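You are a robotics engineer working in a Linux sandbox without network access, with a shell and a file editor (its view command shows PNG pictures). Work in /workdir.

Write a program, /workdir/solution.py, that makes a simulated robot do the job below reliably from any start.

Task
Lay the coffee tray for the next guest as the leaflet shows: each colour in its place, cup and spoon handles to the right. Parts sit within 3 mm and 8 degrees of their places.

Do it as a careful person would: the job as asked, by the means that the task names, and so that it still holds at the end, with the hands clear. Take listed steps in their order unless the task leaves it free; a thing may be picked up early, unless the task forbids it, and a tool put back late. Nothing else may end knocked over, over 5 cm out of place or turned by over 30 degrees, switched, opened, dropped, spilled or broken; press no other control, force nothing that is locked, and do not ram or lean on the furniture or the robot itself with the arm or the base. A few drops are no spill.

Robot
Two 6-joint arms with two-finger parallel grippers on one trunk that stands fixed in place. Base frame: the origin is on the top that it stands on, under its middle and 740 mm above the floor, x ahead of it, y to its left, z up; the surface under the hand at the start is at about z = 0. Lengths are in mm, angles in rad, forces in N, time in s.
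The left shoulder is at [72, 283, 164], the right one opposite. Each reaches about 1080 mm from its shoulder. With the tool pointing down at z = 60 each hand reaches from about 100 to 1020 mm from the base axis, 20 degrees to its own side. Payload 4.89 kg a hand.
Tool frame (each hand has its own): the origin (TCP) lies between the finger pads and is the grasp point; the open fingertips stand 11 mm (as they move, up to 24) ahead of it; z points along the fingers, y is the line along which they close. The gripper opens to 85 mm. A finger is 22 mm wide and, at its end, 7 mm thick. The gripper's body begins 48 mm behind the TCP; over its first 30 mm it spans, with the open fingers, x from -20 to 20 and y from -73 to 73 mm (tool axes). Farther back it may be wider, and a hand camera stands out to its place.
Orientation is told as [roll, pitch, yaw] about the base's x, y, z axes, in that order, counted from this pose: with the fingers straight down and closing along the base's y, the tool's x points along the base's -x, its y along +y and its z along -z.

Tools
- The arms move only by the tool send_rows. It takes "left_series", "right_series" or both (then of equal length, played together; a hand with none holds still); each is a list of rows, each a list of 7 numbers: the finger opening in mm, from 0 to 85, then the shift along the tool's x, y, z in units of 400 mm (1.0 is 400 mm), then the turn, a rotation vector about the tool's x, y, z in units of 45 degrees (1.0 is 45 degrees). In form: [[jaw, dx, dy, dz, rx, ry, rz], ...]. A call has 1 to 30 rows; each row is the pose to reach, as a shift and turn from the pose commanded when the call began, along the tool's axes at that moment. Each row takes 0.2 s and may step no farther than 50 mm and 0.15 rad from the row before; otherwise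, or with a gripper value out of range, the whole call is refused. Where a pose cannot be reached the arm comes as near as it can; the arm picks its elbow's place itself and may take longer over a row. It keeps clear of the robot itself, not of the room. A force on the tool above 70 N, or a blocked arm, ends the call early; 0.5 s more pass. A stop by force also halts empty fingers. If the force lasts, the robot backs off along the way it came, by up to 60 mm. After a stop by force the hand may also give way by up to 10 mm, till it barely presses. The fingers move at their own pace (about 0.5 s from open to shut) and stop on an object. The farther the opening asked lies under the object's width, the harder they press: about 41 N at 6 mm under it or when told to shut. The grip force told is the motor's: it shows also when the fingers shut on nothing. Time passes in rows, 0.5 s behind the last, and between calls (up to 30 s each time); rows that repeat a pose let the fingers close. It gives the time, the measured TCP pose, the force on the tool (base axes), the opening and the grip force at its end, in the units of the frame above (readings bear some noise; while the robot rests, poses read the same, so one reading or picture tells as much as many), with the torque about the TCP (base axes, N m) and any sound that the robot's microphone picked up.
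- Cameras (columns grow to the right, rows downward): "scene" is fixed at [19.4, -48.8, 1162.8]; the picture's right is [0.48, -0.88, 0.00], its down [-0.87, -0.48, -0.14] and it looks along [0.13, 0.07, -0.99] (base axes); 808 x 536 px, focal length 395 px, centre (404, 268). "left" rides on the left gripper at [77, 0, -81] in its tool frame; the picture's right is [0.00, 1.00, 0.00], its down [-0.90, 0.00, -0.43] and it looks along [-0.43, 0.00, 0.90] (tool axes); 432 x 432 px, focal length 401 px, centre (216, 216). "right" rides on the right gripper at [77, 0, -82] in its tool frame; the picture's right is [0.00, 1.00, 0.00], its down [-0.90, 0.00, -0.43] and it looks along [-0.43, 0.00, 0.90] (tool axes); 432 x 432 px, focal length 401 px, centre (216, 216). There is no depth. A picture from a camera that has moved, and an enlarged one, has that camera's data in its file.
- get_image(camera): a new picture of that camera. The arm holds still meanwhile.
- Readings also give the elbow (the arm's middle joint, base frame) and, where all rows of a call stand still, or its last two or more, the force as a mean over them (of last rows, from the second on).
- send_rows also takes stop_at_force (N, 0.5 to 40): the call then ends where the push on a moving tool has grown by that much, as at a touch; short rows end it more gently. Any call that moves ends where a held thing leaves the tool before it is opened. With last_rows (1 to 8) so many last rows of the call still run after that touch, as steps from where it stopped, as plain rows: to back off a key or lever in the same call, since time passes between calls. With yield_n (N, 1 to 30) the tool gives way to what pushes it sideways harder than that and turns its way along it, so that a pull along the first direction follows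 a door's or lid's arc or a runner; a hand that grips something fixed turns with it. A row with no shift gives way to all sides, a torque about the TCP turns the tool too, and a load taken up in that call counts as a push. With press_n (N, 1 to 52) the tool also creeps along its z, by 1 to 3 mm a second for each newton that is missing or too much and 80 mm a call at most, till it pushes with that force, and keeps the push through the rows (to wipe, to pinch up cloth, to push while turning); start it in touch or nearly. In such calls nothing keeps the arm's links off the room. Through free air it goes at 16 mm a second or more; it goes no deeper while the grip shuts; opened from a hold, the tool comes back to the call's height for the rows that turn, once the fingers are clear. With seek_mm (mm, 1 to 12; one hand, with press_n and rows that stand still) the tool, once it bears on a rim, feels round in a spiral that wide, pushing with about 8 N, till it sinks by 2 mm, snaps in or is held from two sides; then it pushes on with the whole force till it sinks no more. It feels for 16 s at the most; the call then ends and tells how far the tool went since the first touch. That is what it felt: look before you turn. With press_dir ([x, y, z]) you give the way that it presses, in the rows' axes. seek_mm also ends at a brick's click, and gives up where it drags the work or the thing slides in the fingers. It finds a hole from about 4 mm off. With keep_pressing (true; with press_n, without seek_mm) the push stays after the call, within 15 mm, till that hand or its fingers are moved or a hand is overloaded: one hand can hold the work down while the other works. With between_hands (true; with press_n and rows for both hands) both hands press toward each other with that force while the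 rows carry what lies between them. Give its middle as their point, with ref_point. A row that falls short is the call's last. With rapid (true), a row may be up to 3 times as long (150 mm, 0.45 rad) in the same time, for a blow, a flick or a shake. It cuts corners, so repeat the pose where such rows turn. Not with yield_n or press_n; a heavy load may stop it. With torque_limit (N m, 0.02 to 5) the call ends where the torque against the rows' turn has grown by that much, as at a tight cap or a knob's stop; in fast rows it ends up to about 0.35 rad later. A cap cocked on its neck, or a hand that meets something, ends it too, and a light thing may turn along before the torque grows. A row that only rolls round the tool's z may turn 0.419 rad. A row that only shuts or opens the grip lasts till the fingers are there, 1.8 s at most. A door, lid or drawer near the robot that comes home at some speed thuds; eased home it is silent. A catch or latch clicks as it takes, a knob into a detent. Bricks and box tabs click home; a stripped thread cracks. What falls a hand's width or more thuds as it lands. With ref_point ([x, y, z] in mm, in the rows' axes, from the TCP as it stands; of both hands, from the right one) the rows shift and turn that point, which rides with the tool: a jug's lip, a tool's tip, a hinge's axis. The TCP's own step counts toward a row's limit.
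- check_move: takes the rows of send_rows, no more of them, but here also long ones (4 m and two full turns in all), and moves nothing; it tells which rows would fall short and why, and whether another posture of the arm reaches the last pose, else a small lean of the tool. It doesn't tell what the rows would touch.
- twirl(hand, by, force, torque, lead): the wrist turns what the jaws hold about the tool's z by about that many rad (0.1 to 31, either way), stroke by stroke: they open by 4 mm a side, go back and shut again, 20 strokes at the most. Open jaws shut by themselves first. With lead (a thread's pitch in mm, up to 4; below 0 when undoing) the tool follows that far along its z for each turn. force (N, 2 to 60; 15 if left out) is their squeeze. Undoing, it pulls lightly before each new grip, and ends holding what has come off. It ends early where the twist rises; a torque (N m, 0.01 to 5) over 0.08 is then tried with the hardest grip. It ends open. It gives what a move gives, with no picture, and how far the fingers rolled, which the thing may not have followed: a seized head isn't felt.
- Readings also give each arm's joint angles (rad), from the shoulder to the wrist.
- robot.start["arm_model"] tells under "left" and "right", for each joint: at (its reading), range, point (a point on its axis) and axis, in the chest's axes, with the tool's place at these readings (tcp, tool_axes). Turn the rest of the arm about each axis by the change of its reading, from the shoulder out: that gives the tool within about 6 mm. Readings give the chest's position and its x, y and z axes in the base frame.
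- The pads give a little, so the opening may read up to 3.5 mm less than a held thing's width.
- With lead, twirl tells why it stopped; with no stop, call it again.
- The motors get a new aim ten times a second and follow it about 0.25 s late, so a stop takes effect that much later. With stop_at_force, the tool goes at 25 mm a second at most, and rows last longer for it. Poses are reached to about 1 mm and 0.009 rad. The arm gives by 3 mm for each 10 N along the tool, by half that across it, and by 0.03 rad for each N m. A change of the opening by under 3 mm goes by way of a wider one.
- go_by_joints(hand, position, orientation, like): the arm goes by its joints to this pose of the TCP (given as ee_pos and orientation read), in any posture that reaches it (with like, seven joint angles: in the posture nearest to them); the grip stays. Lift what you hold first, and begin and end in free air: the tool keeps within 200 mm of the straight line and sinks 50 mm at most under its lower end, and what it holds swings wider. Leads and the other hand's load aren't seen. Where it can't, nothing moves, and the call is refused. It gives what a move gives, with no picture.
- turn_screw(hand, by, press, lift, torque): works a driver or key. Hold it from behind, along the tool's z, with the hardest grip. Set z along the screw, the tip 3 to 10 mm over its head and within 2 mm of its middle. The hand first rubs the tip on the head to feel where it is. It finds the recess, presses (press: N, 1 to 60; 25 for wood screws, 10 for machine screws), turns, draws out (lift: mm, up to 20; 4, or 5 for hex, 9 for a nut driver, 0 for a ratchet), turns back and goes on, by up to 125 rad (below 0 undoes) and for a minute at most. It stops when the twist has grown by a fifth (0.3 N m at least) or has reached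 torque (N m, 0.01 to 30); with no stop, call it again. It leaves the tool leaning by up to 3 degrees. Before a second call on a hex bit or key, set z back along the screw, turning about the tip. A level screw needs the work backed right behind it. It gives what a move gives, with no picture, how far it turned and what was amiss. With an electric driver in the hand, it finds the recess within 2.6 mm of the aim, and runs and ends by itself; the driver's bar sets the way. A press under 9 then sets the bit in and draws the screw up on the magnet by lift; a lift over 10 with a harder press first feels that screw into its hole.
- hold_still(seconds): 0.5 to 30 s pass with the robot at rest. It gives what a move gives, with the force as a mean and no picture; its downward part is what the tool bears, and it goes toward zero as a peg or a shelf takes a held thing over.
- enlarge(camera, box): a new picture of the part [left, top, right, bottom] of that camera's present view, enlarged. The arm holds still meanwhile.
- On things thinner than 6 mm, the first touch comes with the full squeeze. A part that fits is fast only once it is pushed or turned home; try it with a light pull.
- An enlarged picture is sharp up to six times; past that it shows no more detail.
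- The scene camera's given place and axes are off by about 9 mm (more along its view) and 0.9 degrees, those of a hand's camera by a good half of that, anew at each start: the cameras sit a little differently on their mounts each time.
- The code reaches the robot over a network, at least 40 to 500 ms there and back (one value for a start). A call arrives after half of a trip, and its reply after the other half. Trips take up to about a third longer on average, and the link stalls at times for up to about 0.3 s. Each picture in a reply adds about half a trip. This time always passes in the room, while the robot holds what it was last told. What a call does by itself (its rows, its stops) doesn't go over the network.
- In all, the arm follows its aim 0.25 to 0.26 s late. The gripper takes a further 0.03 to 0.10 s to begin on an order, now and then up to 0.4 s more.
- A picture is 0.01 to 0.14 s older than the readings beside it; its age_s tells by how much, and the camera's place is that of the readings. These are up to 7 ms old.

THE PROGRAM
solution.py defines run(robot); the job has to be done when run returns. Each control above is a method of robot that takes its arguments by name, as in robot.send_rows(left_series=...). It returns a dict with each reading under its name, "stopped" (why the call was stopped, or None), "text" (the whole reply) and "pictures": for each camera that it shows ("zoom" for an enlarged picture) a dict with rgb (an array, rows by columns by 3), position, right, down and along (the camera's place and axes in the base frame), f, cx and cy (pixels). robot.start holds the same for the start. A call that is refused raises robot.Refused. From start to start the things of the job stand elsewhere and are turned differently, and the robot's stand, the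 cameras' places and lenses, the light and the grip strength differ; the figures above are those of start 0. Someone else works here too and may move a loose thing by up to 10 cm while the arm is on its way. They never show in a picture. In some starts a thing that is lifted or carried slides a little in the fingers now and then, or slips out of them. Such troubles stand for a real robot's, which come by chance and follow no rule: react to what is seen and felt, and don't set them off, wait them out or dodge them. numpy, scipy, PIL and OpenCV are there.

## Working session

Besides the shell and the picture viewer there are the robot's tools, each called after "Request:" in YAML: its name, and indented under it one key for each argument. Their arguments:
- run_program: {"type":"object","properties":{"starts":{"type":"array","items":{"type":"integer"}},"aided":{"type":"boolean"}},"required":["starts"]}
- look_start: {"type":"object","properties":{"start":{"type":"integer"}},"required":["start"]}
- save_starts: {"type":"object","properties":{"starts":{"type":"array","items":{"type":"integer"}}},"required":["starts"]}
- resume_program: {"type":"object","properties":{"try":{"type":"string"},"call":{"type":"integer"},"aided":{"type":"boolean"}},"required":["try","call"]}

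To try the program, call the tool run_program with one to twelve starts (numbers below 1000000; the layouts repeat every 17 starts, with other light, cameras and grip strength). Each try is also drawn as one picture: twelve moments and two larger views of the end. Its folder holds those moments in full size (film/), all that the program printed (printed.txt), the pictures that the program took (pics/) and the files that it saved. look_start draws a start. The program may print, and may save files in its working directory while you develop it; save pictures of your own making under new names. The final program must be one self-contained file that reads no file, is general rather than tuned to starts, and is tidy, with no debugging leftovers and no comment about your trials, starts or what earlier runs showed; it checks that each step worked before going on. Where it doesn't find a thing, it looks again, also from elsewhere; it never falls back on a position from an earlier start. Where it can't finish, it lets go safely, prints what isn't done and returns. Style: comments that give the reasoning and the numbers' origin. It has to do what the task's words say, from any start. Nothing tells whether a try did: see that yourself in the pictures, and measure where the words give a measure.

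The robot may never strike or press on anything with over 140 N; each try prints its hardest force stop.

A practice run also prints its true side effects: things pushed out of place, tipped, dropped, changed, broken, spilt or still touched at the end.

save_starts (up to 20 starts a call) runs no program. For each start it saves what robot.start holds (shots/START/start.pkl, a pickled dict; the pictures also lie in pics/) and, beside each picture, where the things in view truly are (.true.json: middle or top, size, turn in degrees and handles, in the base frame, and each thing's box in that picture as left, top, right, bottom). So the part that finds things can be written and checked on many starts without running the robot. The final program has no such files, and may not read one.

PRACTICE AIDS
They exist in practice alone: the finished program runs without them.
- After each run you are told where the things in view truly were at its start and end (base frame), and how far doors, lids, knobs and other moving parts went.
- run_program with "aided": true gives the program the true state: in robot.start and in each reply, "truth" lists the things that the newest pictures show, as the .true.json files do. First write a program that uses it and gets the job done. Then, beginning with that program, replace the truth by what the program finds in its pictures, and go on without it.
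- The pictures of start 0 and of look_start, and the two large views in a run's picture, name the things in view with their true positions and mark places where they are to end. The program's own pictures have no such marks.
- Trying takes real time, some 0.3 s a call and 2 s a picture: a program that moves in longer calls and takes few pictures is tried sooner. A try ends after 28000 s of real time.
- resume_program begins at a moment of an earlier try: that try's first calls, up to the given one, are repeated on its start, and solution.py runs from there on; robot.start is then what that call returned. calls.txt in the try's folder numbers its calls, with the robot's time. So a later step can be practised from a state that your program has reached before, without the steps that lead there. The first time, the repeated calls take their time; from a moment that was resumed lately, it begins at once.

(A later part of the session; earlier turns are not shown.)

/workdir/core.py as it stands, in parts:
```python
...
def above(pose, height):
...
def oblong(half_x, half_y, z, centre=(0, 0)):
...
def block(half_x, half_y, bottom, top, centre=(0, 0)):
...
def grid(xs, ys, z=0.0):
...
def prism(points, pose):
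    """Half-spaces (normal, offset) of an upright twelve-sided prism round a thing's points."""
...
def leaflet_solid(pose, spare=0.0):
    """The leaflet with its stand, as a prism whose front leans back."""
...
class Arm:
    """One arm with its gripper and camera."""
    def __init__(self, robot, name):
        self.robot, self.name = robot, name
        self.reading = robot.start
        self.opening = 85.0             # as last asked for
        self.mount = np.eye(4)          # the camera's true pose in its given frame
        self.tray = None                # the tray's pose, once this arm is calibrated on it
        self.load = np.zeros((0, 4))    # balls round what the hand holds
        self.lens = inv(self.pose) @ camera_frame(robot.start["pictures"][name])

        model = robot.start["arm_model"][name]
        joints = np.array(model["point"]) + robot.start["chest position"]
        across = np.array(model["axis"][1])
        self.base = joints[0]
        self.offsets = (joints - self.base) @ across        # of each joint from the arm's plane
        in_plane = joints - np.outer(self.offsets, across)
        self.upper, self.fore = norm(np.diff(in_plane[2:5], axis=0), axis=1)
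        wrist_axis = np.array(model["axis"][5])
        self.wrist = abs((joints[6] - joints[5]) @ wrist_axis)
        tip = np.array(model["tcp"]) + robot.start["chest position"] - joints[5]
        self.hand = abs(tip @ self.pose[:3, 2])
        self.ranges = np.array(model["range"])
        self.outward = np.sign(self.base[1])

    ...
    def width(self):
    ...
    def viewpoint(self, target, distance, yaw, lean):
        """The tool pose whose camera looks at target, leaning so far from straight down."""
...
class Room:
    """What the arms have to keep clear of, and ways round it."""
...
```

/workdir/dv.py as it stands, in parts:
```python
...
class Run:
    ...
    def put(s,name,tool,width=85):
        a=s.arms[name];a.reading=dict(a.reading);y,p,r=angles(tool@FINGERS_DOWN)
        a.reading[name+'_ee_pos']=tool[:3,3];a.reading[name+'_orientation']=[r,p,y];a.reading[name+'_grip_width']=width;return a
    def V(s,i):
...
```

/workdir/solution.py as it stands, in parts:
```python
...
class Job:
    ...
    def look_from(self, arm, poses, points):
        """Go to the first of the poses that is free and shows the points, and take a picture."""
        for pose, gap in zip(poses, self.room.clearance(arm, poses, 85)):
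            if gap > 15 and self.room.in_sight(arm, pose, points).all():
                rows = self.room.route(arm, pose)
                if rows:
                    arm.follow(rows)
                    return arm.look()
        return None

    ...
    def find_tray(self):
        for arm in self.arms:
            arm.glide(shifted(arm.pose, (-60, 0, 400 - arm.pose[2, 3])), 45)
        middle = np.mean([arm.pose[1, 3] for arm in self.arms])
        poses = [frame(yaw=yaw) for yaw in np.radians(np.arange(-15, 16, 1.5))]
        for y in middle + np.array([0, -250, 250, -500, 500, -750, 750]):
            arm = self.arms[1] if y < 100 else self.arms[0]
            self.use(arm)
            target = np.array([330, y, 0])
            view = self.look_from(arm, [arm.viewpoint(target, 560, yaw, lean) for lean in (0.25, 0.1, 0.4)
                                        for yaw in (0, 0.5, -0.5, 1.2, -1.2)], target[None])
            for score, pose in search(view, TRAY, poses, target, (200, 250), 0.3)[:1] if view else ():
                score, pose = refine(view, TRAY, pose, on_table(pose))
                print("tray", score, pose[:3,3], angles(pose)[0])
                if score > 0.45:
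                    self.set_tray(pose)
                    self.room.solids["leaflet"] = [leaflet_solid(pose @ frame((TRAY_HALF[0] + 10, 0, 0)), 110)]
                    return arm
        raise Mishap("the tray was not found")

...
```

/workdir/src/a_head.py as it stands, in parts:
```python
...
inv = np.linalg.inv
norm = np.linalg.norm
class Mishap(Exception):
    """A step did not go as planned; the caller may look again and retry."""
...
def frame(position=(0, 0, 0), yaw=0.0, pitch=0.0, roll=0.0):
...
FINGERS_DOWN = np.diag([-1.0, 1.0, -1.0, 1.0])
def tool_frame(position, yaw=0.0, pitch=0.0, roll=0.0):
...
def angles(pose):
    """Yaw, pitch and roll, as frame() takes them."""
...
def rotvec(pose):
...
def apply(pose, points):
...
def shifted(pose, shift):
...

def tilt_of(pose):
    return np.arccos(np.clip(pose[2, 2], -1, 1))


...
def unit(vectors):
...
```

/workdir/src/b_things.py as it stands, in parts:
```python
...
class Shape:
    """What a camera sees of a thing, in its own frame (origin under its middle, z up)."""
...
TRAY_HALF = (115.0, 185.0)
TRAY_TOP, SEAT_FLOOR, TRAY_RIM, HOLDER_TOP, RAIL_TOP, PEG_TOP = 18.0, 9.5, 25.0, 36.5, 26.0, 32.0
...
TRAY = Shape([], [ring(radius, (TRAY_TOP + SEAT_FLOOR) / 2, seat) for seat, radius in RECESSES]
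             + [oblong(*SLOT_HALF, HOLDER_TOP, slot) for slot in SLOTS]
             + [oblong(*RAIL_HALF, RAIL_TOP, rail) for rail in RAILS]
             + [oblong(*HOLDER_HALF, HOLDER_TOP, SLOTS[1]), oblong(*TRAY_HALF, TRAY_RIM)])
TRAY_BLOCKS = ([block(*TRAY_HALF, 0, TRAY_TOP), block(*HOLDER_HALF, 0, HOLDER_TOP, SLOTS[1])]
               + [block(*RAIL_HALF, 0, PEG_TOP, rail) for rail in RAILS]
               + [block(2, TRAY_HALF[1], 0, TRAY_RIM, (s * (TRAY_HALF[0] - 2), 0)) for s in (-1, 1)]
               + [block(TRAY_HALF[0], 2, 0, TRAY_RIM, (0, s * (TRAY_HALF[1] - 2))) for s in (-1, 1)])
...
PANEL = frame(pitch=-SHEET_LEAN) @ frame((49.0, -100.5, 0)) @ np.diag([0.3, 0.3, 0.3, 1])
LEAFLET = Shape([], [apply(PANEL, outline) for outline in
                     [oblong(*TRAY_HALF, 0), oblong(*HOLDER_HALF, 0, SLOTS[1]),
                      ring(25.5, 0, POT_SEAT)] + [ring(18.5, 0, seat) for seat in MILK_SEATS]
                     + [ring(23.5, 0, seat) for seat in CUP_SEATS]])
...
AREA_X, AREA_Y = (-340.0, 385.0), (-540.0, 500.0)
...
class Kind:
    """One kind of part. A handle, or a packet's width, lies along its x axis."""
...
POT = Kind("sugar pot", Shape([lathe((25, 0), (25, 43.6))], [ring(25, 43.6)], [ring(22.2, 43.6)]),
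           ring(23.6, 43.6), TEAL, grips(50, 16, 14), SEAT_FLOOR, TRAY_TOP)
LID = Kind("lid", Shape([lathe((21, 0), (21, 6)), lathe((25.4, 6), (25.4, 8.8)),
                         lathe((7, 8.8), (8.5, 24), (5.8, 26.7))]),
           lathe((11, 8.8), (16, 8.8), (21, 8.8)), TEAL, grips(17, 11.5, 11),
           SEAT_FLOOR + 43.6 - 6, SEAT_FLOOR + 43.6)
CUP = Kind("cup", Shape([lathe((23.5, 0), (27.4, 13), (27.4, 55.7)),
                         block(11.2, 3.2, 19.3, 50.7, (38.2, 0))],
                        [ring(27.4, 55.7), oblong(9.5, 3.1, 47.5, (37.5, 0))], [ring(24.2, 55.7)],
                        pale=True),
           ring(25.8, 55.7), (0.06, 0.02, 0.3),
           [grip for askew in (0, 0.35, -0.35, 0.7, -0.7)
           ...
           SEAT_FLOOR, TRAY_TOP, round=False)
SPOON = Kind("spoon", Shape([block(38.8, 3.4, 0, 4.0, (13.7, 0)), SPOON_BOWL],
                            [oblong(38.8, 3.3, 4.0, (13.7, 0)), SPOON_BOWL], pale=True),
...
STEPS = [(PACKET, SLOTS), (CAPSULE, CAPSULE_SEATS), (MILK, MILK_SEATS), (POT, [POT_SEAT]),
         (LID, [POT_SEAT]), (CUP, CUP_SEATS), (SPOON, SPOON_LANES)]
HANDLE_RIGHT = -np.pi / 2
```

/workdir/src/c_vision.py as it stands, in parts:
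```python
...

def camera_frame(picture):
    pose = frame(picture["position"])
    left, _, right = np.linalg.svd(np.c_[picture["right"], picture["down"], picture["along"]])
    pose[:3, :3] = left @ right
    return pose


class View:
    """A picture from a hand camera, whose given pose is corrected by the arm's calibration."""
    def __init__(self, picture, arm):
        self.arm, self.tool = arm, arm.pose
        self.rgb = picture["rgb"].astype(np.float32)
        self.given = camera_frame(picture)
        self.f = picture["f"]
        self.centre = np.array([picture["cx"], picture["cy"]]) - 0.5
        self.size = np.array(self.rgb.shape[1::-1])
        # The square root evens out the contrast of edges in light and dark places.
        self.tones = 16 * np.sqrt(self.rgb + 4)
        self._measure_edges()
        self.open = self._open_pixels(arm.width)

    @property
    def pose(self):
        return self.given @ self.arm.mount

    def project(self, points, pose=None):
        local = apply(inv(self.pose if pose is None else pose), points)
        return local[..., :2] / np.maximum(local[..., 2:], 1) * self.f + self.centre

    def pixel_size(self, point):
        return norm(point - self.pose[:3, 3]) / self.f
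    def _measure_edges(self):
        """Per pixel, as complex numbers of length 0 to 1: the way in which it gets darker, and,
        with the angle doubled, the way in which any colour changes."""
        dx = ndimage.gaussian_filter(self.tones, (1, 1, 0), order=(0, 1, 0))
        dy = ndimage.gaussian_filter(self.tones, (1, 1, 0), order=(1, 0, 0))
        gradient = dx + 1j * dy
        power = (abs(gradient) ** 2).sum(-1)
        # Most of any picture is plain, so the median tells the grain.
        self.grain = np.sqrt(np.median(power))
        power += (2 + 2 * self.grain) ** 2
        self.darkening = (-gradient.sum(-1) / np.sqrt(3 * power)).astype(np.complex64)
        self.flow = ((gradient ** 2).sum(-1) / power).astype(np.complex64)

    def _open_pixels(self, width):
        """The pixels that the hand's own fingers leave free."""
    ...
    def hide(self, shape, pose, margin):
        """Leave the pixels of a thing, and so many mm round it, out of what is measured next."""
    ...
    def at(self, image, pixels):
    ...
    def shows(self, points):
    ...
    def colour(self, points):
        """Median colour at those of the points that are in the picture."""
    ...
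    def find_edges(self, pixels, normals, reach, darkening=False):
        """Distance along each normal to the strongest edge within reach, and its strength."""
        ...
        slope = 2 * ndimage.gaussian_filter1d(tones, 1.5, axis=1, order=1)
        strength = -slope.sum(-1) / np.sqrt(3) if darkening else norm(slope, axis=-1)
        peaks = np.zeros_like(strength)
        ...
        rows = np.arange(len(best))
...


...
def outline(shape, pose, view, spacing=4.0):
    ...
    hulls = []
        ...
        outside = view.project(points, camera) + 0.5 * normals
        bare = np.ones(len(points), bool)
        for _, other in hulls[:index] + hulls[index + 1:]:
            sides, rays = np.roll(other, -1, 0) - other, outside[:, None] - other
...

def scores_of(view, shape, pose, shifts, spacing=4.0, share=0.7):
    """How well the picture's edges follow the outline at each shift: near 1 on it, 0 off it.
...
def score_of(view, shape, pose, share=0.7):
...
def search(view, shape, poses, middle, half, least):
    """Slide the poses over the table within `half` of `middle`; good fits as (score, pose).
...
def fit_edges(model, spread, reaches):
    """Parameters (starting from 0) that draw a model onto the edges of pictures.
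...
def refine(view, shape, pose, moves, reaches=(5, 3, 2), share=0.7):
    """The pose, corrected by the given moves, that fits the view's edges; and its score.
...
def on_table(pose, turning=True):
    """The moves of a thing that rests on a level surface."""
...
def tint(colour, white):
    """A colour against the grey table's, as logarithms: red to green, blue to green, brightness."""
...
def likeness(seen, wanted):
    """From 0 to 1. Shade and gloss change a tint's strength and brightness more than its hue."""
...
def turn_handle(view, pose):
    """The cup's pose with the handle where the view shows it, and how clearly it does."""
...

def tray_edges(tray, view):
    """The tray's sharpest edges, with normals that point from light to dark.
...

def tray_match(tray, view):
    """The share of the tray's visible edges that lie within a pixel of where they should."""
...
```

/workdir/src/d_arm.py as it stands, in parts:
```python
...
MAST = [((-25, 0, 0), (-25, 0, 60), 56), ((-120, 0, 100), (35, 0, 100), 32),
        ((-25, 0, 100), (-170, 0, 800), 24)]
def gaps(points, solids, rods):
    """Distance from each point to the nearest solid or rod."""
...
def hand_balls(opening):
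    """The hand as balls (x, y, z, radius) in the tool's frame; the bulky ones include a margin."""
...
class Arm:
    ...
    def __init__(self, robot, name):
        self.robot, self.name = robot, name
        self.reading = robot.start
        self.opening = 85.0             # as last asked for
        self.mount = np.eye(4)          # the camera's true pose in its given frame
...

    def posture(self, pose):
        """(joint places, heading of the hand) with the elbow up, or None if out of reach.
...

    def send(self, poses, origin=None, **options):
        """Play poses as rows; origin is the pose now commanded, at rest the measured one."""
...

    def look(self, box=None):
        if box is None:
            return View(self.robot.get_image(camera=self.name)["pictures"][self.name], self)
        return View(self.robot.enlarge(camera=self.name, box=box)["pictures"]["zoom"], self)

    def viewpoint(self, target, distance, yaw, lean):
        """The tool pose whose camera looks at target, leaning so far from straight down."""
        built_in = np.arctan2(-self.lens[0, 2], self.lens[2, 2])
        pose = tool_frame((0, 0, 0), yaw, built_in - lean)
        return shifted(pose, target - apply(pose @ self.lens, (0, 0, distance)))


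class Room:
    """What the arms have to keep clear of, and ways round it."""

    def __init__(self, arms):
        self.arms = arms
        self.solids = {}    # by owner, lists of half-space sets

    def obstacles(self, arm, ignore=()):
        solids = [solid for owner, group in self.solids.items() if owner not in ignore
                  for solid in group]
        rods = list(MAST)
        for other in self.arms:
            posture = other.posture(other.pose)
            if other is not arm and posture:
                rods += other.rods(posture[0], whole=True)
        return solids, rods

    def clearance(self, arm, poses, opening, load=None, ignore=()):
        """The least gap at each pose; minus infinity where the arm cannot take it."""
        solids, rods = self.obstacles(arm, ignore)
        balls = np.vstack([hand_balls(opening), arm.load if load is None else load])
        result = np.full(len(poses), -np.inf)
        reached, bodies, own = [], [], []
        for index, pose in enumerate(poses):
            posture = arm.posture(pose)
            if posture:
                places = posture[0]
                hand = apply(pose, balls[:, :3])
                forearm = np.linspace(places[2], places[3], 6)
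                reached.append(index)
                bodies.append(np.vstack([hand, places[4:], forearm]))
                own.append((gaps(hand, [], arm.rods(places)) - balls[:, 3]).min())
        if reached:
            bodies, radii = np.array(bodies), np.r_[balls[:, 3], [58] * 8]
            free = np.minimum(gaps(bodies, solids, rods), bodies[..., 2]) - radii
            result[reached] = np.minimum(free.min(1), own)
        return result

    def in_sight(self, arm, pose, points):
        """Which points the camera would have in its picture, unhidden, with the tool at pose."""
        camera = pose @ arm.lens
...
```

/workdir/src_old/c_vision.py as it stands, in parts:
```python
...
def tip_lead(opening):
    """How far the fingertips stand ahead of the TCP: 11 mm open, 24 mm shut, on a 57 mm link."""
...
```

```bash
cd /workdir && python3 - <<'E'
p='src/c_vision.py';s=open(p).read()
def rep(a,b):
    global s
    assert a in s,a
    s=s.replace(a,b)
rep('''def camera_frame(picture):''','''# China and steel stand out from wood most in blue.
PALENESS = unit(np.array([0.1, 0.6, 1.0]))


def camera_frame(picture):''')
rep("(-gradient.sum(-1) / np.sqrt(3 * power))","(-gradient @ PALENESS / np.sqrt(power))")
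rep("-slope.sum(-1) / np.sqrt(3) if darkening","-slope @ PALENESS if darkening")
rep('''        self.open = self._open_pixels(arm.width)
''','''        self.open = self._open_pixels(arm.width)
        self.level = -np.inf    # silhouettes below this height are sunk in a seat
''')
rep('''        bare = np.ones(len(points), bool)
''','''        bare = apply(pose, points)[:, 2] > view.level
''')
rep('''def tray_edges(tray, view):''','''def locate(view, kind, pose, within):
    """(score, pose) of a resting part that is expected within so many mm of a pose."""
    start = shifted(pose, -pose[:3, 3] * (1, 1, 0))
    turns = (0,) if kind.round else (0, -0.04, 0.04, -0.08, 0.08)
    hits = search(view, kind.shape, [frame(yaw=turn) @ start for turn in turns], pose[:3, 3],
                  (within, within), 0.25)
    if not hits:
        return 0.0, pose
    return refine(view, kind.shape, hits[0][1], on_table(hits[0][1], not kind.round), (3, 2))


def locate_in_hand(view, kind, held):
    """(score, pose in the tool's frame) of a gripped part.

    Between flat pads it can slide along the tool's x and z and turn about its y, nothing else.
    """
    slides = np.array([(x, 0, z) for x in np.arange(-10, 10.1, 1.0) for z in np.arange(-6, 16.1, 1.0)])
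    pads = frame((0, 0, tip_lead(view.arm.width) - 10))
    options = []
    for turn in np.radians(np.arange(-28, 29, 4)):
        pose = view.tool @ pads @ frame(pitch=turn) @ inv(pads) @ held
        shifts = slides @ view.tool[:3, :3].T
        # Of fits that are about as good, the one with the least slip is the likeliest.
        scores = (scores_of(view, kind.shape, pose, shifts, 6.0, 0.4)
                  - 0.006 * norm(slides, axis=1) - 0.2 * abs(turn))
        options.append((scores.max(), shifted(pose, shifts[scores.argmax()])))
    pose = max(options, key=lambda option: option[0])[1]
    moves = view.tool @ pads, (1.5, 0.3, 1.0, 0, 0.04, 0)
    score, pose = refine(view, kind.shape, pose, moves, (4, 3, 2), 0.4)
    return score, inv(view.tool) @ pose


def tray_edges(tray, view):''')
rep('''def tray_match(tray, view):''','''def follow_tray(tray, view):
    """The tray's pose as this view shows it, so that the camera's last errors cancel out."""
    def posed(values):
        return tray @ frame((*values[:2], 0), values[2])

    def model(values):
        points, normals = tray_edges(posed(values), view)
        return [(view, lambda v: view.project(apply(posed(v), points)), normals, True)]

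    return posed(fit_edges(model, (0.5, 0.5, 0.001), (6, 3, 2)))


def tray_match(tray, view):''')
open(p,'w').write(s)

p='src/d_arm.py';s=open(p).read()
rep('''        self.reading = robot.start
        self.opening''','''        self._read(robot.start)
        self.aim = self.pose            # the pose now commanded, as far as it is known
        self.doubt = 4.0                # the variance of that, in mm^2
        self.opening''')
i=s.index('    @property\n    def pose');j=s.index('    def posture')
s=s[:i]+'''    def _read(self, reading):
        roll, pitch, yaw = reading[self.name + "_orientation"]
        self.pose = tool_frame(reading[self.name + "_ee_pos"], yaw, pitch, roll)
        self.width = reading[self.name + "_grip_width"]

'''+s[j:]
i=s.index('    def send');j=s.index('    def look(')
s=s[:i]+'''    def send(self, poses, **options):
        """Play poses as rows; returns why the call was stopped, or None."""
        rows = [[self.opening, *(step[:3, 3] / 400), *(rotvec(step) / (np.pi / 4))]
                for step in (inv(self.aim) @ pose for pose in poses)]
        reading = self.robot.send_rows(**{self.name + "_series": rows}, **options)
        self._read(reading)
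        # Rows count from the commanded pose, which the arm meets only to a millimetre. Over short
        # moves it is averaged from the readings; after a long or broken-off one it starts anew.
        way = distance(self.aim, poses[-1])
        self.doubt += (0.015 * way) ** 2
        if reading["stopped"] or distance(self.pose, poses[-1]) > 3 or "press_n" in options:
            self.aim, self.doubt = self.pose, 0.1
        elif way > 0.3:
            share = self.doubt / (self.doubt + 0.1)
            self.aim, self.doubt = between(poses[-1], self.pose, share), (1 - share) * self.doubt
        else:
            self.aim = poses[-1]
        return reading["stopped"]

    def follow(self, poses):
        """Play a path of any length, and come to rest at its end."""
        poses = list(poses) + [poses[-1]]
        for part in (poses[first:first + 30] for first in range(0, len(poses), 30)):
            # After a long stretch the arm may stand a few mm off the path.
            stopped = self.send(self.line(part[0], 48, 0.145)[:-1][:30 - len(part)] + part)
            if stopped:
                raise Mishap(stopped)
            if distance(self.pose, part[-1]) > 15:
                raise Mishap("the %s hand fell short of its goal" % self.name)

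    def line(self, goal, stride, turn=0.1):
        """Rows on the straight way to a nearby pose."""
        count = int(max(norm(goal[:3, 3] - self.aim[:3, 3]) / stride,
                        norm(rotvec(inv(self.aim) @ goal)) / turn)) + 1
        return [between(self.aim, goal, share) for share in np.arange(1, count + 1) / count]

    def glide(self, goal, stride=20.0):
        self.follow(self.line(goal, stride))

    def feel(self, goal, stride):
        """Move to goal, but stop at a touch of 3 N (five times the noise); True if it touched."""
        rows = self.line(goal, stride)
        for first in range(0, len(rows), 30):
            if self.send(rows[first:first + 30], stop_at_force=3):
                return True
        return False

    def set_fingers(self, opening):
        self.opening = float(np.clip(opening, 0, 85))
        stopped = self.send([self.aim] * 2)
        if stopped:
            raise Mishap(stopped)

'''+s[j:]
rep('''        if box is None:
            return View(self.robot.get_image(camera=self.name)["pictures"][self.name], self)
        return View(self.robot.enlarge(camera=self.name, box=box)["pictures"]["zoom"], self)
''','''        if box is None:
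            return View(self.robot.get_image(camera=self.name)["pictures"][self.name], self)
        return View(self.robot.enlarge(camera=self.name, box=box)["pictures"]["zoom"], self)

    def enlarge(self, view, point, half):
        """An enlarged picture of so many mm round a point that the present view shows."""
        half = int(np.clip(half / view.pixel_size(point), 36, 200))
        left, top = np.clip(view.project(point).astype(int) - half, 0, view.size - 2 * half).tolist()
        return self.look([left, top, left + 2 * half, top + 2 * half])
''')
i=s.index('class Room')
s=s[:i]+'''class Room:
    """What the arms have to keep clear of, and ways round it."""

    def __init__(self, arms):
        self.arms = arms
        self.solids = {}    # by owner, lists of half-space sets

    def rods(self, arm, margin=0.0):
        """The mast and the other arm."""
        rods = list(MAST)
        for other in self.arms:
            posture = other.posture(other.pose)
            if other is not arm and posture:
                rods += [(start, end, radius + margin * (index > 0)) for index, (start, end, radius)
                         in enumerate(other.rods(posture[0], whole=True))]
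        return rods

    def clearance(self, arm, poses, opening, load=None, ignore=()):
        """The least gap at each pose; minus infinity where the arm cannot take it."""
        solids = [solid for owner, group in self.solids.items() if owner not in ignore
                  for solid in group]
        balls = np.vstack([hand_balls(opening), arm.load if load is None else load])
        result = np.full(len(poses), -np.inf)
        reached, bodies, own = [], [], []
        for index, pose in enumerate(poses):
            posture = arm.posture(pose)
            if posture:
                places = posture[0]
                hand = apply(pose, balls[:, :3])
                forearm = np.linspace(places[2], places[3], 6)
                reached.append(index)
                bodies.append(np.vstack([hand, places[4:], forearm]))
                own.append((gaps(hand, [], arm.rods(places)) - balls[:, 3]).min())
        if reached:
            bodies, radii = np.array(bodies), np.r_[balls[:, 3], [58] * 8]
            # The robot keeps a wider berth of its own arms than their size calls for.
            free = np.minimum(gaps(bodies, solids, self.rods(arm, 30)), bodies[..., 2]) - radii
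            result[reached] = np.minimum(free.min(1), own)
        return result

    def in_sight(self, arm, pose, points, edge=0.47):
        """Which points the camera would have in its picture, unhidden, with the tool at pose."""
        camera = pose @ arm.lens
        local = apply(inv(camera), points)
        x, y = (local[:, :2] / np.maximum(local[:, 2:], 1)).T
        # The picture spans 0.54 of the depth each way, and the fingers fill its lower corners.
        framed = (abs(x) < edge) & (abs(y) < edge) & ((abs(x) < edge - 0.2) | (y < edge - 0.39))
        posture = arm.posture(pose)
        rods = self.rods(arm) + (arm.rods(posture[0]) if posture else [])
        rays = np.linspace(points[framed], camera[:3, 3], 14)[:-1]
        framed[framed] = gaps(rays, self.solids.get("leaflet", []), rods).min(0) > 5
        return framed

    def route(self, arm, goal):
        """Rows to goal: up as far as need be, across (if need be by a detour), and down."""
        ends = []
        for pose in (arm.aim, goal):
            posture = arm.posture(pose)
            yaw, pitch, roll = angles(pose @ FINGERS_DOWN)
            ends.append(np.r_[pose[:3, 3], posture[1] if posture else yaw, pitch, roll])
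        start, end = ends
        middle = (start + end) / 2
        away = unit(middle[:2] - arm.base[:2])
        detours = [(0, 0), 80 * away, (-100, 0), 180 * away, (-200, 0), 300 * away,
                   (100, 0), (250, 0)]
        options = [np.array([start, end])]
        for more, detour, rise in itertools.product((0, 15, 30, 50, 80, 120, 170, 250, 330),
                                                    detours, (1000, 60)):
            keys = np.array([start, start, middle, end, end])
            keys[2, :3] = *(middle[:2] + detour), max(start[2], end[2]) + more
            keys[[1, 3], 2] = np.minimum(keys[2, 2], keys[[0, 4], 2] + rise)
            options.append(keys)
        # 15 mm allows for the corners that the lagging arm cuts, and for a load that slides.
        opening = max(arm.opening, arm.width)
        at_ends = self.clearance(arm, [arm.aim, goal], opening)
        needed = min(15, at_ends[np.isfinite(at_ends)].min(initial=15) - 1)
        for keys in sorted(options, key=lambda k: norm(np.diff(k[:, :3], axis=0), axis=1).sum()):
            if all((self.clearance(arm, self.rows(keys, stride), opening) >= needed).all()
                   for stride in (60, 15)):
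                return self.rows(keys, 25 if len(arm.load) else 42)
        return None

    @staticmethod
    def rows(keys, stride):
        poses = []
        for start, end in zip(keys, keys[1:]):
            count = int(np.ceil(max(norm((end - start)[:3]) / stride,
                                    abs((end - start)[3:]).sum() / 0.13) - 1e-6))
            poses += [tool_frame(key[:3], *key[3:]) for key in np.linspace(start, end, count + 1)[1:]]
        return poses or [tool_frame(keys[-1][:3], *keys[-1][3:])]

    def travel(self, arm, goal):
        rows = self.route(arm, goal)
        if rows is None:
            raise Mishap("there is no free way for the %s hand" % arm.name)
        arm.follow(rows)


'''
rep('''            # After a long stretch the arm may stand a few mm off the path.
            stopped = self.send(self.line(part[0], 48, 0.145)[:-1][:30 - len(part)] + part)
''','''            stopped = self.send(part)
''')
rep("distance(self.pose, part[-1]) > 15","distance(self.pose, part[-1]) > 7.5")
open(p,'w').write(s)

p='src/a_head.py';s=open(p).read()
rep('''def tilt_of(pose):''','''def between(start, end, share):
    pose = shifted(start, share * (end[:3, 3] - start[:3, 3]))
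    pose[:3, :3] = start[:3, :3] @ Rotation.from_rotvec(share * rotvec(inv(start) @ end)).as_matrix()
    return pose


def distance(first, second):
    """How far two poses differ; a turn counts as it moves a point 100 mm out."""
    return np.hypot(norm(first[:3, 3] - second[:3, 3]), 100 * norm(rotvec(inv(first) @ second)))


def tilt_of(pose):''')
open(p,'w').write(s)
E
sed -n 1,12p src/d_arm.py >/dev/null; grep -n "reading" src/d_arm.py | head -20
```

```text
83:    def _read(self, reading):
84:        roll, pitch, yaw = reading[self.name + "_orientation"]
85:        self.pose = tool_frame(reading[self.name + "_ee_pos"], yaw, pitch, roll)
86:        self.width = reading[self.name + "_grip_width"]
136:        reading = self.robot.send_rows(**{self.name + "_series": rows}, **options)
137:        self._read(reading)
139:        # moves it is averaged from the readings; after a long or broken-off one it starts anew.
142:        if reading["stopped"] or distance(self.pose, poses[-1]) > 3 or "press_n" in options:
149:        return reading["stopped"]
```

```bash
cd /workdir && python3 - <<'E'
p='src/d_arm.py';s=open(p).read()
def rep(a,b):
    global s
    assert a in s,a
    s=s.replace(a,b)
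rep("distance(self.pose, part[-1]) > 7.5","distance(self.pose, part[-1]) > 9.5")
rep("25 if len(arm.load) else 42","25 if len(arm.load) else 40")
rep("sum() / 0.13)","sum() / 0.125)")
rep('''        reading = self.robot.send_rows(**{self.name + "_series": rows}, **options)
''','''        try:
            reading = self.robot.send_rows(**{self.name + "_series": rows}, **options)
        except self.robot.Refused as refusal:
            raise Mishap(refusal) from None
''')
open(p,'w').write(s)
E
cat > src/e_job.py <<'E'
# ------------------------------------------------------------------------- finding the things

@dataclass(eq=False)
class Sort:
    """Parts that may stand in for each other."""
    kind: Kind
    tint: np.ndarray


@dataclass(eq=False)
class Thing:
    sort: Sort
    pose: np.ndarray
    quality: float = 1.0


@dataclass(eq=False)
class Place:
    name: str
    sort: Sort
    seat: np.ndarray        # the part's pose in the tray's frame
    thing: Thing = None     # once it lies there


class Scene:
    """What is known of the table, and the looking that it takes to know it."""

    def __init__(self, robot):
        self.arms = [Arm(robot, "left"), Arm(robot, "right")]
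        self.room = Room(self.arms)
        self.arm = None         # the one at work; the other is parked
        self.tray = None
        self.places = []
        self.loose = []

    def park(self, arm):
        """Turn the arm away from the table's middle, with its hand high over everything."""
        for turn in arm.outward * np.array([1.25, 1.0, 0.7]):
            pose = tool_frame(apply(frame(arm.base * (1, 1, 0), turn), (420, 0, 450)), turn)
            if distance(arm.pose, pose) < 20:
                return
            rows = self.room.route(arm, pose)
            if rows:
                return arm.follow(rows)
        raise Mishap("the %s arm cannot get out of the way" % arm.name)

    def use(self, arm):
        if arm is not self.arm:
            self.park(self.arms[1 - self.arms.index(arm)])
            self.arm = arm

    def free_views(self, arm, poses, points):
        return [pose for pose, gap in zip(poses, self.room.clearance(arm, poses, 85))
                if gap > 15 and self.room.in_sight(arm, pose, points).all()]

    def look_from(self, arm, poses, points):
        """Go to the first of the poses that is free and shows the points, and take a picture."""
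        if not len(arm.load):
            arm.opening = 85.0
        for pose in self.free_views(arm, poses, points)[:6]:
            rows = self.room.route(arm, pose)
            if rows:
                arm.follow(rows)
                return arm.look()
        return None

    def look_at(self, arm, target, distance):
        """A picture of a point from above, with as little turning of the hand as will do."""
        here = angles(arm.pose @ FINGERS_DOWN)[0]
        poses = [arm.viewpoint(target, distance, here + side * turn, lean)
                 for lean in (0.15, 0.4, 0.65) for turn in np.arange(0, 3.2, 0.4) for side in (1, -1)]
        return self.look_from(arm, poses, target[None])

    def set_tray(self, tray):
        self.tray = tray
        self.room.solids["tray"] = [prism(points, tray) for points in TRAY_BLOCKS]

    def find_tray(self):
        for arm in self.arms:
            # 400 mm is well over the leaflet, the tallest thing on the table.
            arm.glide(shifted(arm.pose, (-60, 0, 400 - arm.pose[2, 3])), 40)
        # The hands start to either side of the job.
        middle = np.mean([arm.pose[1, 3] for arm in self.arms])
        poses = [frame(yaw=yaw) for yaw in np.radians(np.arange(-15, 16, 1.5))]
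        for y in middle + np.array([0, -250, 250, -500, 500, -750, 750, -125, 125]):
            arm = self.arms[1] if y < 100 else self.arms[0]
            self.use(arm)
            target = np.array([330, y, 0])
            view = self.look_at(arm, target, 560)
            for _, pose in search(view, TRAY, poses, target, (200, 250), 0.3)[:1] if view else ():
                score, tray = refine(view, TRAY, pose, on_table(pose))
                log("tray", round(score, 2), tray[:3, 3])
                if score > 0.45:
                    self.set_tray(tray)
                    # The wall, and what stands beyond the job's left end: a lampshade of 110 mm,
                    # and further on taller things.
                    self.room.solids["wall"] = [prism(block(100, 3000, 0, 3000, (AREA_X[1] + 100, 0)), tray)]
                    self.room.solids["beyond"] = [
                        prism(block(500, 500, 0, height, (0, AREA_Y[1] + 500 + gap)), tray)
                        for gap, height in ((5, 115), (180, 320))]
                    # Until the leaflet is measured, all the room where it may stand is barred.
                    self.room.solids["leaflet"] = [
                        leaflet_solid(tray @ frame((TRAY_HALF[0] + 10, 0, 0)), 110)]
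                    return
        raise Mishap("the tray was not found")

    def calibrate(self, arm):
        """Find the camera's true mount from views of the tray at several turns and leans."""
        middle = apply(self.tray, (0, 0, TRAY_TOP))
        if norm(middle[:2] - arm.base[:2]) > 800:
            return
        self.use(arm)
        facing = np.arctan2(*(middle - arm.base)[1::-1])
        for _ in range(2):
            views = []
            for along, turn, lean, far in ((-70, 0, 0.15, 380), (70, -0.9, 0.6, 330), (0, -1.9, 0.45, 240),
                                           (-90, 0, 0.45, 230), (100, 0.2, 0.3, 260), (0, 1.7, 0.5, 330)):
                target = apply(self.tray, (0, along * arm.outward, TRAY_TOP))
                poses = [arm.viewpoint(target, far + more, facing + turn * less * arm.outward, lean + tilt)
                         for less in (1, 0.8, 0.5) for more in (0, 60) for tilt in (0, 0.2, -0.2)]
                views.append(self.look_from(arm, poses, target[None]))
            views = [view for view in views if view]
            if len(views) < 4:
                return
            tray, match = calibrate(views, self.tray)
            log(arm.name, len(views), round(match, 2), tray[:3, 3], round(angles(tray)[0], 4), arm.mount[:3, 3], rotvec(arm.mount) * 1000)
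            if match > 0.6:
                arm.tray = tray
                return self.set_tray(tray)
            arm.mount = np.eye(4)
            self.refind_tray(arm)

    def refind_tray(self, arm):
        """Look whether the tray still stands where it stood; what lies in it moves along."""
        view = self.look_at(arm, self.tray[:3, 3], 450)
        poses = [frame((0, 0, self.tray[2, 3]), angles(self.tray)[0] + yaw)
                 for yaw in np.radians(np.arange(-30, 31, 1.5))]
        hits = search(view, TRAY, poses, self.tray[:3, 3], (120, 120), 0.2) if view else []
        if not hits:
            raise Mishap("the tray is not to be seen")
        tray = refine(view, TRAY, hits[0][1], on_table(hits[0][1]))[1]
        log("refind tray", hits[0][0], tray[:3, 3])
        move = tray @ inv(self.tray)
        if distance(tray, self.tray) > 2:
            for arm in self.arms:
                arm.tray = None if arm.tray is None else move @ arm.tray
            self.set_tray(tray)
            for place in self.places:
                if place.thing:
                    self.put(place.thing, move @ place.thing.pose)

    def read_leaflet(self):
        """Measure where the leaflet stands, and list the places with the colours that it shows."""
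        arm, heading = self.arm, angles(self.tray)[0]
        poses = [frame((0, 0, 0), heading + yaw) @ frame((0, 100, 0))
                 for yaw in np.radians(np.arange(-20, 21, 2))]
        for y, far in ((-100, 380), (-100, 470), (0, 420), (-200, 420)):
            target = apply(self.tray, (190, y, 45))
            view = self.look_from(arm, [arm.viewpoint(target, far, heading + yaw, lean)
                                        for yaw in (0, 0.3, -0.3) for lean in (0.75, 0.6)],
                                  apply(self.tray, [(100, y, 40)]))
            hits = search(view, LEAFLET, poses, target * (1, 1, 0), (80, 150), 0.7) if view else []
            if hits:
                break
        else:
            raise Mishap("the leaflet was not found")
        pose = refine(view, LEAFLET, hits[0][1], on_table(hits[0][1]))[1]
        zoom = arm.enlarge(view, apply(pose @ PANEL, (0, 0, 0)), 75)
        score, pose = refine(zoom, LEAFLET, pose, on_table(pose))
        log("leaflet", round(hits[0][0], 2), round(score, 2), apply(pose, (96.5, 0, 0)))
        self.room.solids["leaflet"] = [leaflet_solid(pose)]

        panel = pose @ PANEL
        paper = zoom.colour(apply(panel, grid((-100, 0, 100), (-215, 215))))
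        white = self.white(view) * paper.mean() / self.white(view).mean()
        for kind, seats in STEPS:
            sort = Sort(kind, kind.tint)
            for number, (x, y) in enumerate(seats, 1):
                if kind.tint is None:
                    printed = zoom.colour(apply(panel, grid(x + np.arange(-2, 3), y + np.arange(-6, 7))))
                    # The paper is about twice as bright as the table.
                    sort = Sort(kind, tint(printed, white) + (0, 0, 0.65))
                    log(kind.name, sort.tint)
                name = kind.name if len(seats) == 1 else "%s %d" % (kind.name, number)
                self.places.append(Place(name, sort, frame((x, y, kind.floor), HANDLE_RIGHT)))

    def cells(self, spacing):
        """Points all over the free table."""
        cells = grid(np.arange(*AREA_X, spacing), np.arange(*AREA_Y, spacing))
        cells = apply(self.tray, cells[(abs(cells[:, :2]) > TRAY_HALF).any(1)])
        feet = [(arm.base * (1, 1, 0), arm.base, 100) for arm in self.arms]
        return cells[gaps(cells + (0, 0, 20), self.room.solids["leaflet"] + self.room.solids["wall"],
                          MAST + feet) > 15]

    def white(self, view):
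        """The table's colour in this view; if it shows too little of it, as it was last seen."""
        cells = self.cells(15)
        cells = cells[self.room.in_sight(view.arm, view.tool, cells, 0.52)]
        if view.shows(cells).sum() > 20 or view.arm.white is None:
            view.arm.white = view.colour(cells) if len(cells) else np.median(view.rgb, axis=(0, 1))
        return view.arm.white

    def put(self, thing, pose):
        thing.pose = pose
        self.room.solids[thing] = [prism(hull, pose) for hull in thing.sort.kind.shape.hulls]

    def forget(self, thing):
        self.room.solids.pop(thing, None)
        if thing in self.loose:
            self.loose.remove(thing)

    def wanted(self, sort):
        return sum(place.sort is sort and not place.thing for place in self.places)

    def missing(self):
        return [place for place in self.places if not place.thing and self.wanted(place.sort)
                > sum(thing.sort is place.sort for thing in self.loose)]

    def sightings(self, view, kind):
        """The parts of a kind that a view shows standing on the table or on their stand."""
        sorts = {place.sort for place in self.places if place.sort.kind is kind and not place.thing}
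        if not sorts:
            return []
        camera = view.pose
        far = (self.tray[2, 3] - camera[2, 3]) / camera[2, 2]
        middle, white = apply(camera, (0, 0, far)), self.white(view)
        height = view.arm.tray[2, 3] - min((points[:, 2].min() for points in kind.stand), default=0)
        poses = [frame((0, 0, height), angles(self.tray)[0] + HANDLE_RIGHT + turn)
                 for turn in ((0, -0.06, 0.06, -0.12, 0.12) if kind.stand else (0,))]

        def judge(picture, score, pose):
            seen = tint(picture.colour(apply(pose, kind.patch)), white)
            sort = max(sorts, key=lambda sort: likeness(seen, sort.tint))
            return Thing(sort, pose, score * np.sqrt(np.nan_to_num(likeness(seen, sort.tint))))

        found = []
        for score, pose in search(view, CUP_RIM if kind is CUP else kind.shape, poses, middle,
                                  (0.62 * far,) * 2, 0.33):
            x, y, _ = apply(inv(self.tray), pose[:3, 3])
            if (AREA_X[0] < x < AREA_X[1] and AREA_Y[0] < y < AREA_Y[1]
                    and (abs(x) > TRAY_HALF[0] or abs(y) > TRAY_HALF[1])
                    and self.room.in_sight(view.arm, view.tool, apply(pose, [kind.middle]), 0.52)[0]
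                    and judge(view, score, pose).quality > 0.22):
                if kind is CUP:
                    pose = turn_handle(view, pose)[0]
                found.append(judge(view, *refine(view, kind.shape, pose,
                                                 on_table(pose, not kind.round), (3, 2))))
        return [thing for thing in found if thing.quality > 0.3]

    def notice(self, view):
        """Bring the list of loose parts up to date with a view of the table."""
        found = [thing for kind, _ in STEPS for thing in self.sightings(view, kind)]
        for thing in list(self.loose):
            if self.room.in_sight(view.arm, view.tool, apply(thing.pose, thing.sort.kind.points)).all():
                self.forget(thing)
        kept = []
        # Round things pass for each other; where sightings coincide, the best one is believed.
        for thing in sorted(self.loose + found, key=lambda thing: -thing.quality):
            if (all(norm(thing.pose[:2, 3] - other.pose[:2, 3]) > 28 for other in kept)
                    and sum(other.sort is thing.sort for other in kept) < self.wanted(thing.sort)):
                kept.append(thing)
        for thing in list(self.loose):
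            self.forget(thing)
        self.loose = kept
        for thing in kept:
            self.put(thing, thing.pose)
        log("notice", view.index, [(t.sort.kind.name[:4], round(float(t.quality), 2), *t.pose[:2, 3].round().astype(int).tolist()) for t in kept if t in found], len(kept))

    def survey(self, far):
        """Look over the table until all the parts that are still wanted have been seen."""
        cells = self.cells(30) + (0, 0, 25)
        unseen = np.ones(len(cells), bool)
        for own_side in (True, False):
            for arm in sorted(self.arms, key=lambda arm: arm is not self.arm):
                if arm.tray is None:
                    continue
                untried = unseen & (norm(cells[:, :2] - arm.base[:2], axis=1) < 950)
                if own_side and all(other.tray is not None for other in self.arms):
                    untried &= cells[:, 1] * arm.outward > -40
                while untried.sum() > (12 if own_side else 0) and self.missing():
                    self.use(arm)
                    target, view = self.look_over(arm, cells[untried], far)
                    if view:
                        self.notice(view)
                        unseen &= ~self.room.in_sight(arm, arm.pose, cells)
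                    untried &= unseen & (norm(cells - target, axis=1) > 70)

    def look_over(self, arm, cells, far):
        """A picture that takes in as many of the cells as it can, and the cell that it aims at."""
        crowd = np.exp(-(norm(cells[:, None] - cells, axis=-1) / (0.35 * far)) ** 4).sum(1)
        target, here = cells[crowd.argmax()], angles(arm.pose @ FINGERS_DOWN)[0]
        poses = self.free_views(arm, [arm.viewpoint(target, far, yaw, lean) for lean in (0.1, 0.35)
                                      for yaw in np.arange(12) * np.pi / 6], target[None])
        poses.sort(key=lambda pose: 4 * abs(arm.posture(pose)[1] - here)
                   - self.room.in_sight(arm, pose, cells).sum())
        return target, self.look_from(arm, poses, target[None])

    def find(self, sort, near=None):
        """A loose part of this sort; looks near a point, and then everywhere, if none is known."""
        for attempt in range(4):
            things = [thing for thing in self.loose if thing.sort is sort]
            if things:
                return max(things, key=lambda thing: thing.quality)
            if attempt == 0 and near is not None:
                view = self.look_at(self.arm, near, 380)
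                if view:
                    self.notice(view)
            elif 0 < attempt < 3:
                self.survey(480 if attempt == 1 else 360)
        raise Mishap("it was not found")


# ----------------------------------------------------------------------------- laying the tray

SPINS = [frame(yaw=yaw) for yaw in np.arange(24) * np.pi / 12]
PLAY = 14.0     # the fingers open this much wider than the part, to pass it without touching
HOVER = 22.0    # a held part waits this high over its seat's edge, so the camera sees the seat


class Job(Scene):
    def goal(self, place):
        """Where the part has to go, as the arm at work measures it."""
        goal = self.arm.tray @ place.seat
        pot = next(other.thing for other in self.places if other.sort.kind is POT)
        if place.sort.kind is LID:
            goal[:2, 3] = pot.pose[:2, 3]
        return goal

    def best_pose(self, poses, opening, rise, ignore):
        """(cost, index) of the tool pose with the most room round it, there and `rise` over it."""
        arm = self.arm
        clear = lambda poses: self.room.clearance(arm, poses, opening, np.zeros((0, 4)), ignore)
        best = np.inf, None
        free = np.flatnonzero(clear(poses) > 1.5)
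        # The gap under the fingertips is small by design, so room is judged a little higher up.
        beside = np.minimum(clear([above(poses[i], 8) for i in free]), 10)
        over = np.minimum(clear([above(poses[i], rise) for i in free]), 15)
        for index, room in zip(free, 1.5 * beside + over):
            if room > 10:
                turn = arm.posture(poses[index])[1] - np.arctan2(*(poses[index][:3, 3] - arm.base)[1::-1])
                best = min(best, (30 - room + 0.7 * abs(turn), index))
        return best

    def plan(self, thing, place, ignore):
        """(grip, tool pose to pick, part's pose when laid) for the arm at work, or None."""
        kind, goal = thing.sort.kind, self.goal(place)
        spins = SPINS if kind.round else SPINS[:1]
        best = np.inf, None
        for grip in sorted(kind.grips, key=lambda grip: grip.cost):
            if grip.cost >= best[0]:
                break
            picks = [thing.pose @ spin @ grip.pose for spin in spins]
            cost, first = self.best_pose(picks, grip.width + PLAY, 70, (thing, *ignore))
            if grip.cost + cost < best[0]:
                more, last = self.best_pose([goal @ spin @ grip.pose for spin in spins],
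                                            grip.width + PLAY, 70, (thing, *ignore))
                if grip.cost + cost + more < best[0]:
                    best = grip.cost + cost + more, (grip, picks[first], spins[last])
        log("plan", self.arm.name, round(best[0], 1), best[1] and (np.degrees(angles(best[1][1] @ FINGERS_DOWN)).round(), np.degrees(angles(goal @ best[1][2] @ best[1][0].pose @ FINGERS_DOWN)).round()))
        return best[1]

    def pick(self, thing, grip, pose):
        """Grip the part and lift it; returns its pose in the tool's frame."""
        arm, kind = self.arm, thing.sort.kind
        arm.opening = min(grip.width + PLAY, 85)
        tips = apply(pose, oblong(11, 0, tip_lead(grip.width)))[:, 2].min()
        ready = apply(thing.pose, kind.points)[:, 2].max() + 8 - tips
        # Below 85 mm the fingers could meet a part that someone has moved there.
        self.room.travel(arm, above(pose, max(85 - tips, ready + 12)))
        if arm.feel(above(pose, ready), 5):
            raise Mishap("something is in the way")

        view = arm.look()
        score, seen = locate(view, kind, thing.pose, 10)
        alike = likeness(tint(view.colour(apply(seen, kind.patch)), self.white(view)), thing.sort.tint)
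        log("  close", view.index, round(score, 2), round(float(alike), 2), seen[:3, 3], (seen - thing.pose)[:2, 3], round(np.degrees(angles(seen)[0]), 1))
        if not (score > 0.4 and alike > 0.03):
            raise Mishap("it is not where it was seen")
        pose = seen @ inv(thing.pose) @ pose
        self.put(thing, seen)
        arm.glide(above(pose, ready - 4))
        if arm.feel(pose, 4):
            raise Mishap("the fingers touched something")
        # 6 mm under the part's width gives the full squeeze.
        arm.set_fingers(grip.width - 8)
        off = apply(inv(pose), arm.pose[:3, 3])
        log("  grip", arm.width, off)
        if not self.holds(grip):
            raise Mishap("the grip missed")

        held = shifted(inv(pose) @ seen, -off * (1, 0, 1))
        arm.load = np.c_[apply(held, kind.points), np.zeros(len(kind.points))]
        self.forget(thing)
        arm.glide(above(arm.aim, 22 + max((points[:, 2].max() for points in kind.stand), default=0)), 10)
        return held

    def holds(self, grip):
        # The soft pads make the opening read up to 3.5 mm under the part's width.
        return max(grip.width - 6, 2) < self.arm.width < grip.width + 4

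    def tray_in(self, view):
        """The tray's pose in a close view of it, or None if it is not where it should be."""
        for place in self.places:
            if place.thing:
                view.hide(place.sort.kind.shape, place.thing.pose, 3)
        tray = follow_tray(view.arm.tray, view)
        score = score_of(view, TRAY, tray, share=0.03)
        log("  tray", round(score, 2), (tray - view.arm.tray)[:2, 3])
        return tray if score > 0.25 else None

    def insert(self, place, held, spin, grip):
        """Carry the part to its seat and lower it in."""
        arm, kind = self.arm, place.sort.kind
        depth = kind.brim - kind.floor
        for _ in range(4):
            self.room.travel(arm, above(self.goal(place) @ spin @ inv(held), depth + HOVER))
            view = arm.look()
            score, seen = locate_in_hand(view, kind, held)
            log("  held", view.index, round(score, 2), (seen - held)[:3, 3], np.degrees(rotvec(seen @ inv(held))).round(1), arm.width)
            if not self.holds(grip):
                raise Mishap("it slipped out of the fingers")
            if score > 0.3:
                held = seen
                arm.load = np.c_[apply(held, kind.points), np.zeros(len(kind.points))]
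            view.hide(kind.shape, view.tool @ held, 2)
            tray = self.tray_in(view)
            if tray is None:
                self.refind_tray(arm)
                continue
            pose = tray @ inv(arm.tray) @ self.goal(place) @ spin @ inv(held)
            if self.lower(pose, depth):
                return pose @ held
            arm.glide(above(arm.aim, 12), 10)
        raise Mishap("it would not go into its seat")

    def lower(self, pose, depth):
        """Lower the held part through the seat's edge, `depth` over pose; True if it got in."""
        arm = self.arm
        for height in (depth + 11, depth + 6, depth + 3):
            arm.glide(above(pose, height), 8)
        log("  over", (arm.pose - pose)[:3, 3], (arm.aim - pose)[:3, 3])
        touched = arm.feel(above(pose, -3), 1.5)
        log("  down", touched, (arm.pose - pose)[:3, 3])
        if touched and arm.pose[2, 3] - pose[2, 3] > depth / 2:
            # The seats leave a millimetre of play, and the arm may be off by as much.
            arm.send([arm.aim] * 3, press_n=5, seek_mm=3, press_dir=(-arm.aim[2, :3]).tolist())
            log("  seek", (arm.pose - pose)[:3, 3])
        return arm.pose[2, 3] - pose[2, 3] < depth / 2

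    def let_go(self, width):
        arm = self.arm
        arm.set_fingers(width + PLAY)
        arm.load = np.zeros((0, 4))
        arm.glide(above(arm.aim, 60), 12)

    def inspect(self, view, place):
        """Whether the view shows the part properly in its place."""
        kind, goal = place.sort.kind, self.goal(place)
        view.level = goal[2, 3] + kind.brim - kind.floor
        score, pose = locate(view, kind, goal, 8)
        off = inv(goal) @ pose
        log("  laid", view.index, round(score, 2), (pose - goal)[:2, 3], round(np.degrees(angles(off)[0]), 1))
        self.put(place.thing, pose)
        # The task allows 3 mm and 8 degrees; the rest is left for the error of measuring.
        return score > 0.35 and norm(off[:2, 3]) < 2.2 and abs(angles(off)[0]) < np.radians(6)

    def choose(self, thing, place):
        arms = sorted((arm for arm in self.arms if arm.tray is not None),
                      key=lambda arm: norm(thing.pose[:2, 3] - arm.base[:2]))
        for ignore, arm in itertools.product(((), ("beyond",)), arms):
            self.use(arm)
            plan = self.plan(thing, place, ignore)
            if plan:
                return plan
        raise Mishap("neither hand can grip it and lay it")

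    def lay(self, place):
        near = None
        for _ in range(5):
            thing = self.find(place.sort, near)
            near = thing.pose[:3, 3]
            try:
                grip, pose, spin = self.choose(thing, place)
                held = self.pick(thing, grip, pose)
                laid = self.insert(place, held, spin, grip)
                place.thing = thing
                self.put(thing, laid)
                self.let_go(grip.width)
                if not self.inspect(self.arm.look(), place):
                    log("NOT IN PLACE")
                return
            except Mishap as mishap:
                log("MISHAP", mishap)
                self.forget(thing)
                self.let_go(self.arm.width)


def run(robot):
    job = Job(robot)
    job.find_tray()
    first = job.arm
    job.calibrate(first)
    job.read_leaflet()
    job.calibrate(job.arms[1 - job.arms.index(first)])
    job.survey(480)
    for thing in job.loose:
        job.room.solids.setdefault("stands", []).extend(prism(points, thing.pose) for points in thing.sort.kind.stand)
    for place in job.places:
        log("==", place.name)
        checkpoint(job)
        job.lay(place)
    job.park(job.arm)
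E
python3 - <<'E'
p='/workdir/src/b_things.py';s=open(p).read()
s=s.replace('''SPOON = Kind(''','''CUP_RIM = Shape(CUP.shape.hulls[:1], CUP.shape.faces[:1], CUP.shape.holes, pale=True)
SPOON = Kind(''')
open(p,'w').write(s)
p='/workdir/src/d_arm.py';s=open(p).read()
s=s.replace('''        self.load = np''','''        self.white = None               # the table's colour to this camera
        self.load = np''')
open(p,'w').write(s)
E
cat > src/z_dev.py <<'E'


# ======================= DEV HARNESS =======================
import pickle as _pickle, sys as _sys, time as _time, traceback as _tb
_real_run = run
_LOG = {'views': [], 'calls': [], 'states': {}}
_out = open('dev.txt', 'w') if __name__ != 'core' else _sys.stdout
_print = print
_clock = [0]
def log(*a):
    _print('%6.1f' % _clock[0], *a, file=_out, flush=True)
def print(*a):
    log('PRINT', *a); _print(*a)
def checkpoint(job): pass
class _Proxy:
    def __init__(s, r): s._r = r; s.start = r.start; s.Refused = r.Refused; s.n = 0
    def __getattr__(s, k):
        f = getattr(s._r, k)
        def g(**kw):
            s.n += 1
            r = f(**kw)
            if 'clock' in r: _clock[0] = r['clock']
            if r.get('stopped') and not ('stop_at_force' in kw and 'force' in r['stopped'][:60]): log('   call', s.n, k, 'STOPPED', r['stopped'][:300])
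            if k == 'send_rows':
                known = ('clock', 'left_', 'right_', 'chest', 'head pan')
                extra = [l for l in r['text'].split('\n') if not l.startswith(known) and not (r.get('stopped') and r['stopped'] in l)]
                if extra: log('   call', s.n, 'SAYS', str(extra)[:300])
            _LOG['calls'].append((s.n, k, kw, {a: b for a, b in r.items() if a not in ('pictures',)}))
            s.last = r
            return r
        return g
_vi = View.__init__
def _vinit(self, picture, arm):
    _vi(self, picture, arm)
    if __name__ == 'core': return
    self.index = len(_LOG['views'])
    _LOG['views'].append(dict(picture=picture, arm=arm.name, tool=arm.pose, width=arm.width, mount=arm.mount, call=arm.robot.n,
        truth=arm.robot.last.get('truth'), caller=[f.name for f in _tb.extract_stack()[-7:-1]], tray=arm.tray))
View.__init__ = _vinit
def run(robot):
    np.set_printoptions(precision=2, suppress=True, linewidth=170)
    t = _time.time(); c = _time.process_time()
    try:
        _real_run(_Proxy(robot))
    except Exception:
        log(_tb.format_exc()); _print(_tb.format_exc()[-600:])
    _LOG['start'] = robot.start
    _pickle.dump(_LOG, open('log.pkl', 'wb'))
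    _print('real %.0f cpu %.0f views %d' % (_time.time() - t, _time.process_time() - c, len(_LOG['views'])))
E
cat > build.sh <<'E'
cd /workdir
cat src/a_head.py src/b_things.py src/c_vision.py src/d_arm.py src/e_job.py src/z_dev.py > core.py
cp core.py solution.py
python3 -c "import core"
E
sh build.sh
python3 - <<'E'
import re
p='/workdir/dv.py';s=open(p).read()
s=s.replace('''a=s.arms[name];a.reading=dict(a.reading);y,p,r=angles(tool@FINGERS_DOWN)
        a.reading[name+'_ee_pos']=tool[:3,3];a.reading[name+'_orientation']=[r,p,y];a.reading[name+'_grip_width']=width;return a''','''a=s.arms[name];a.pose=a.aim=tool;a.width=width;a.tray=s.tray.get(name);return a''')
open(p,'w').write(s)
E
```

```text
(no output)
```

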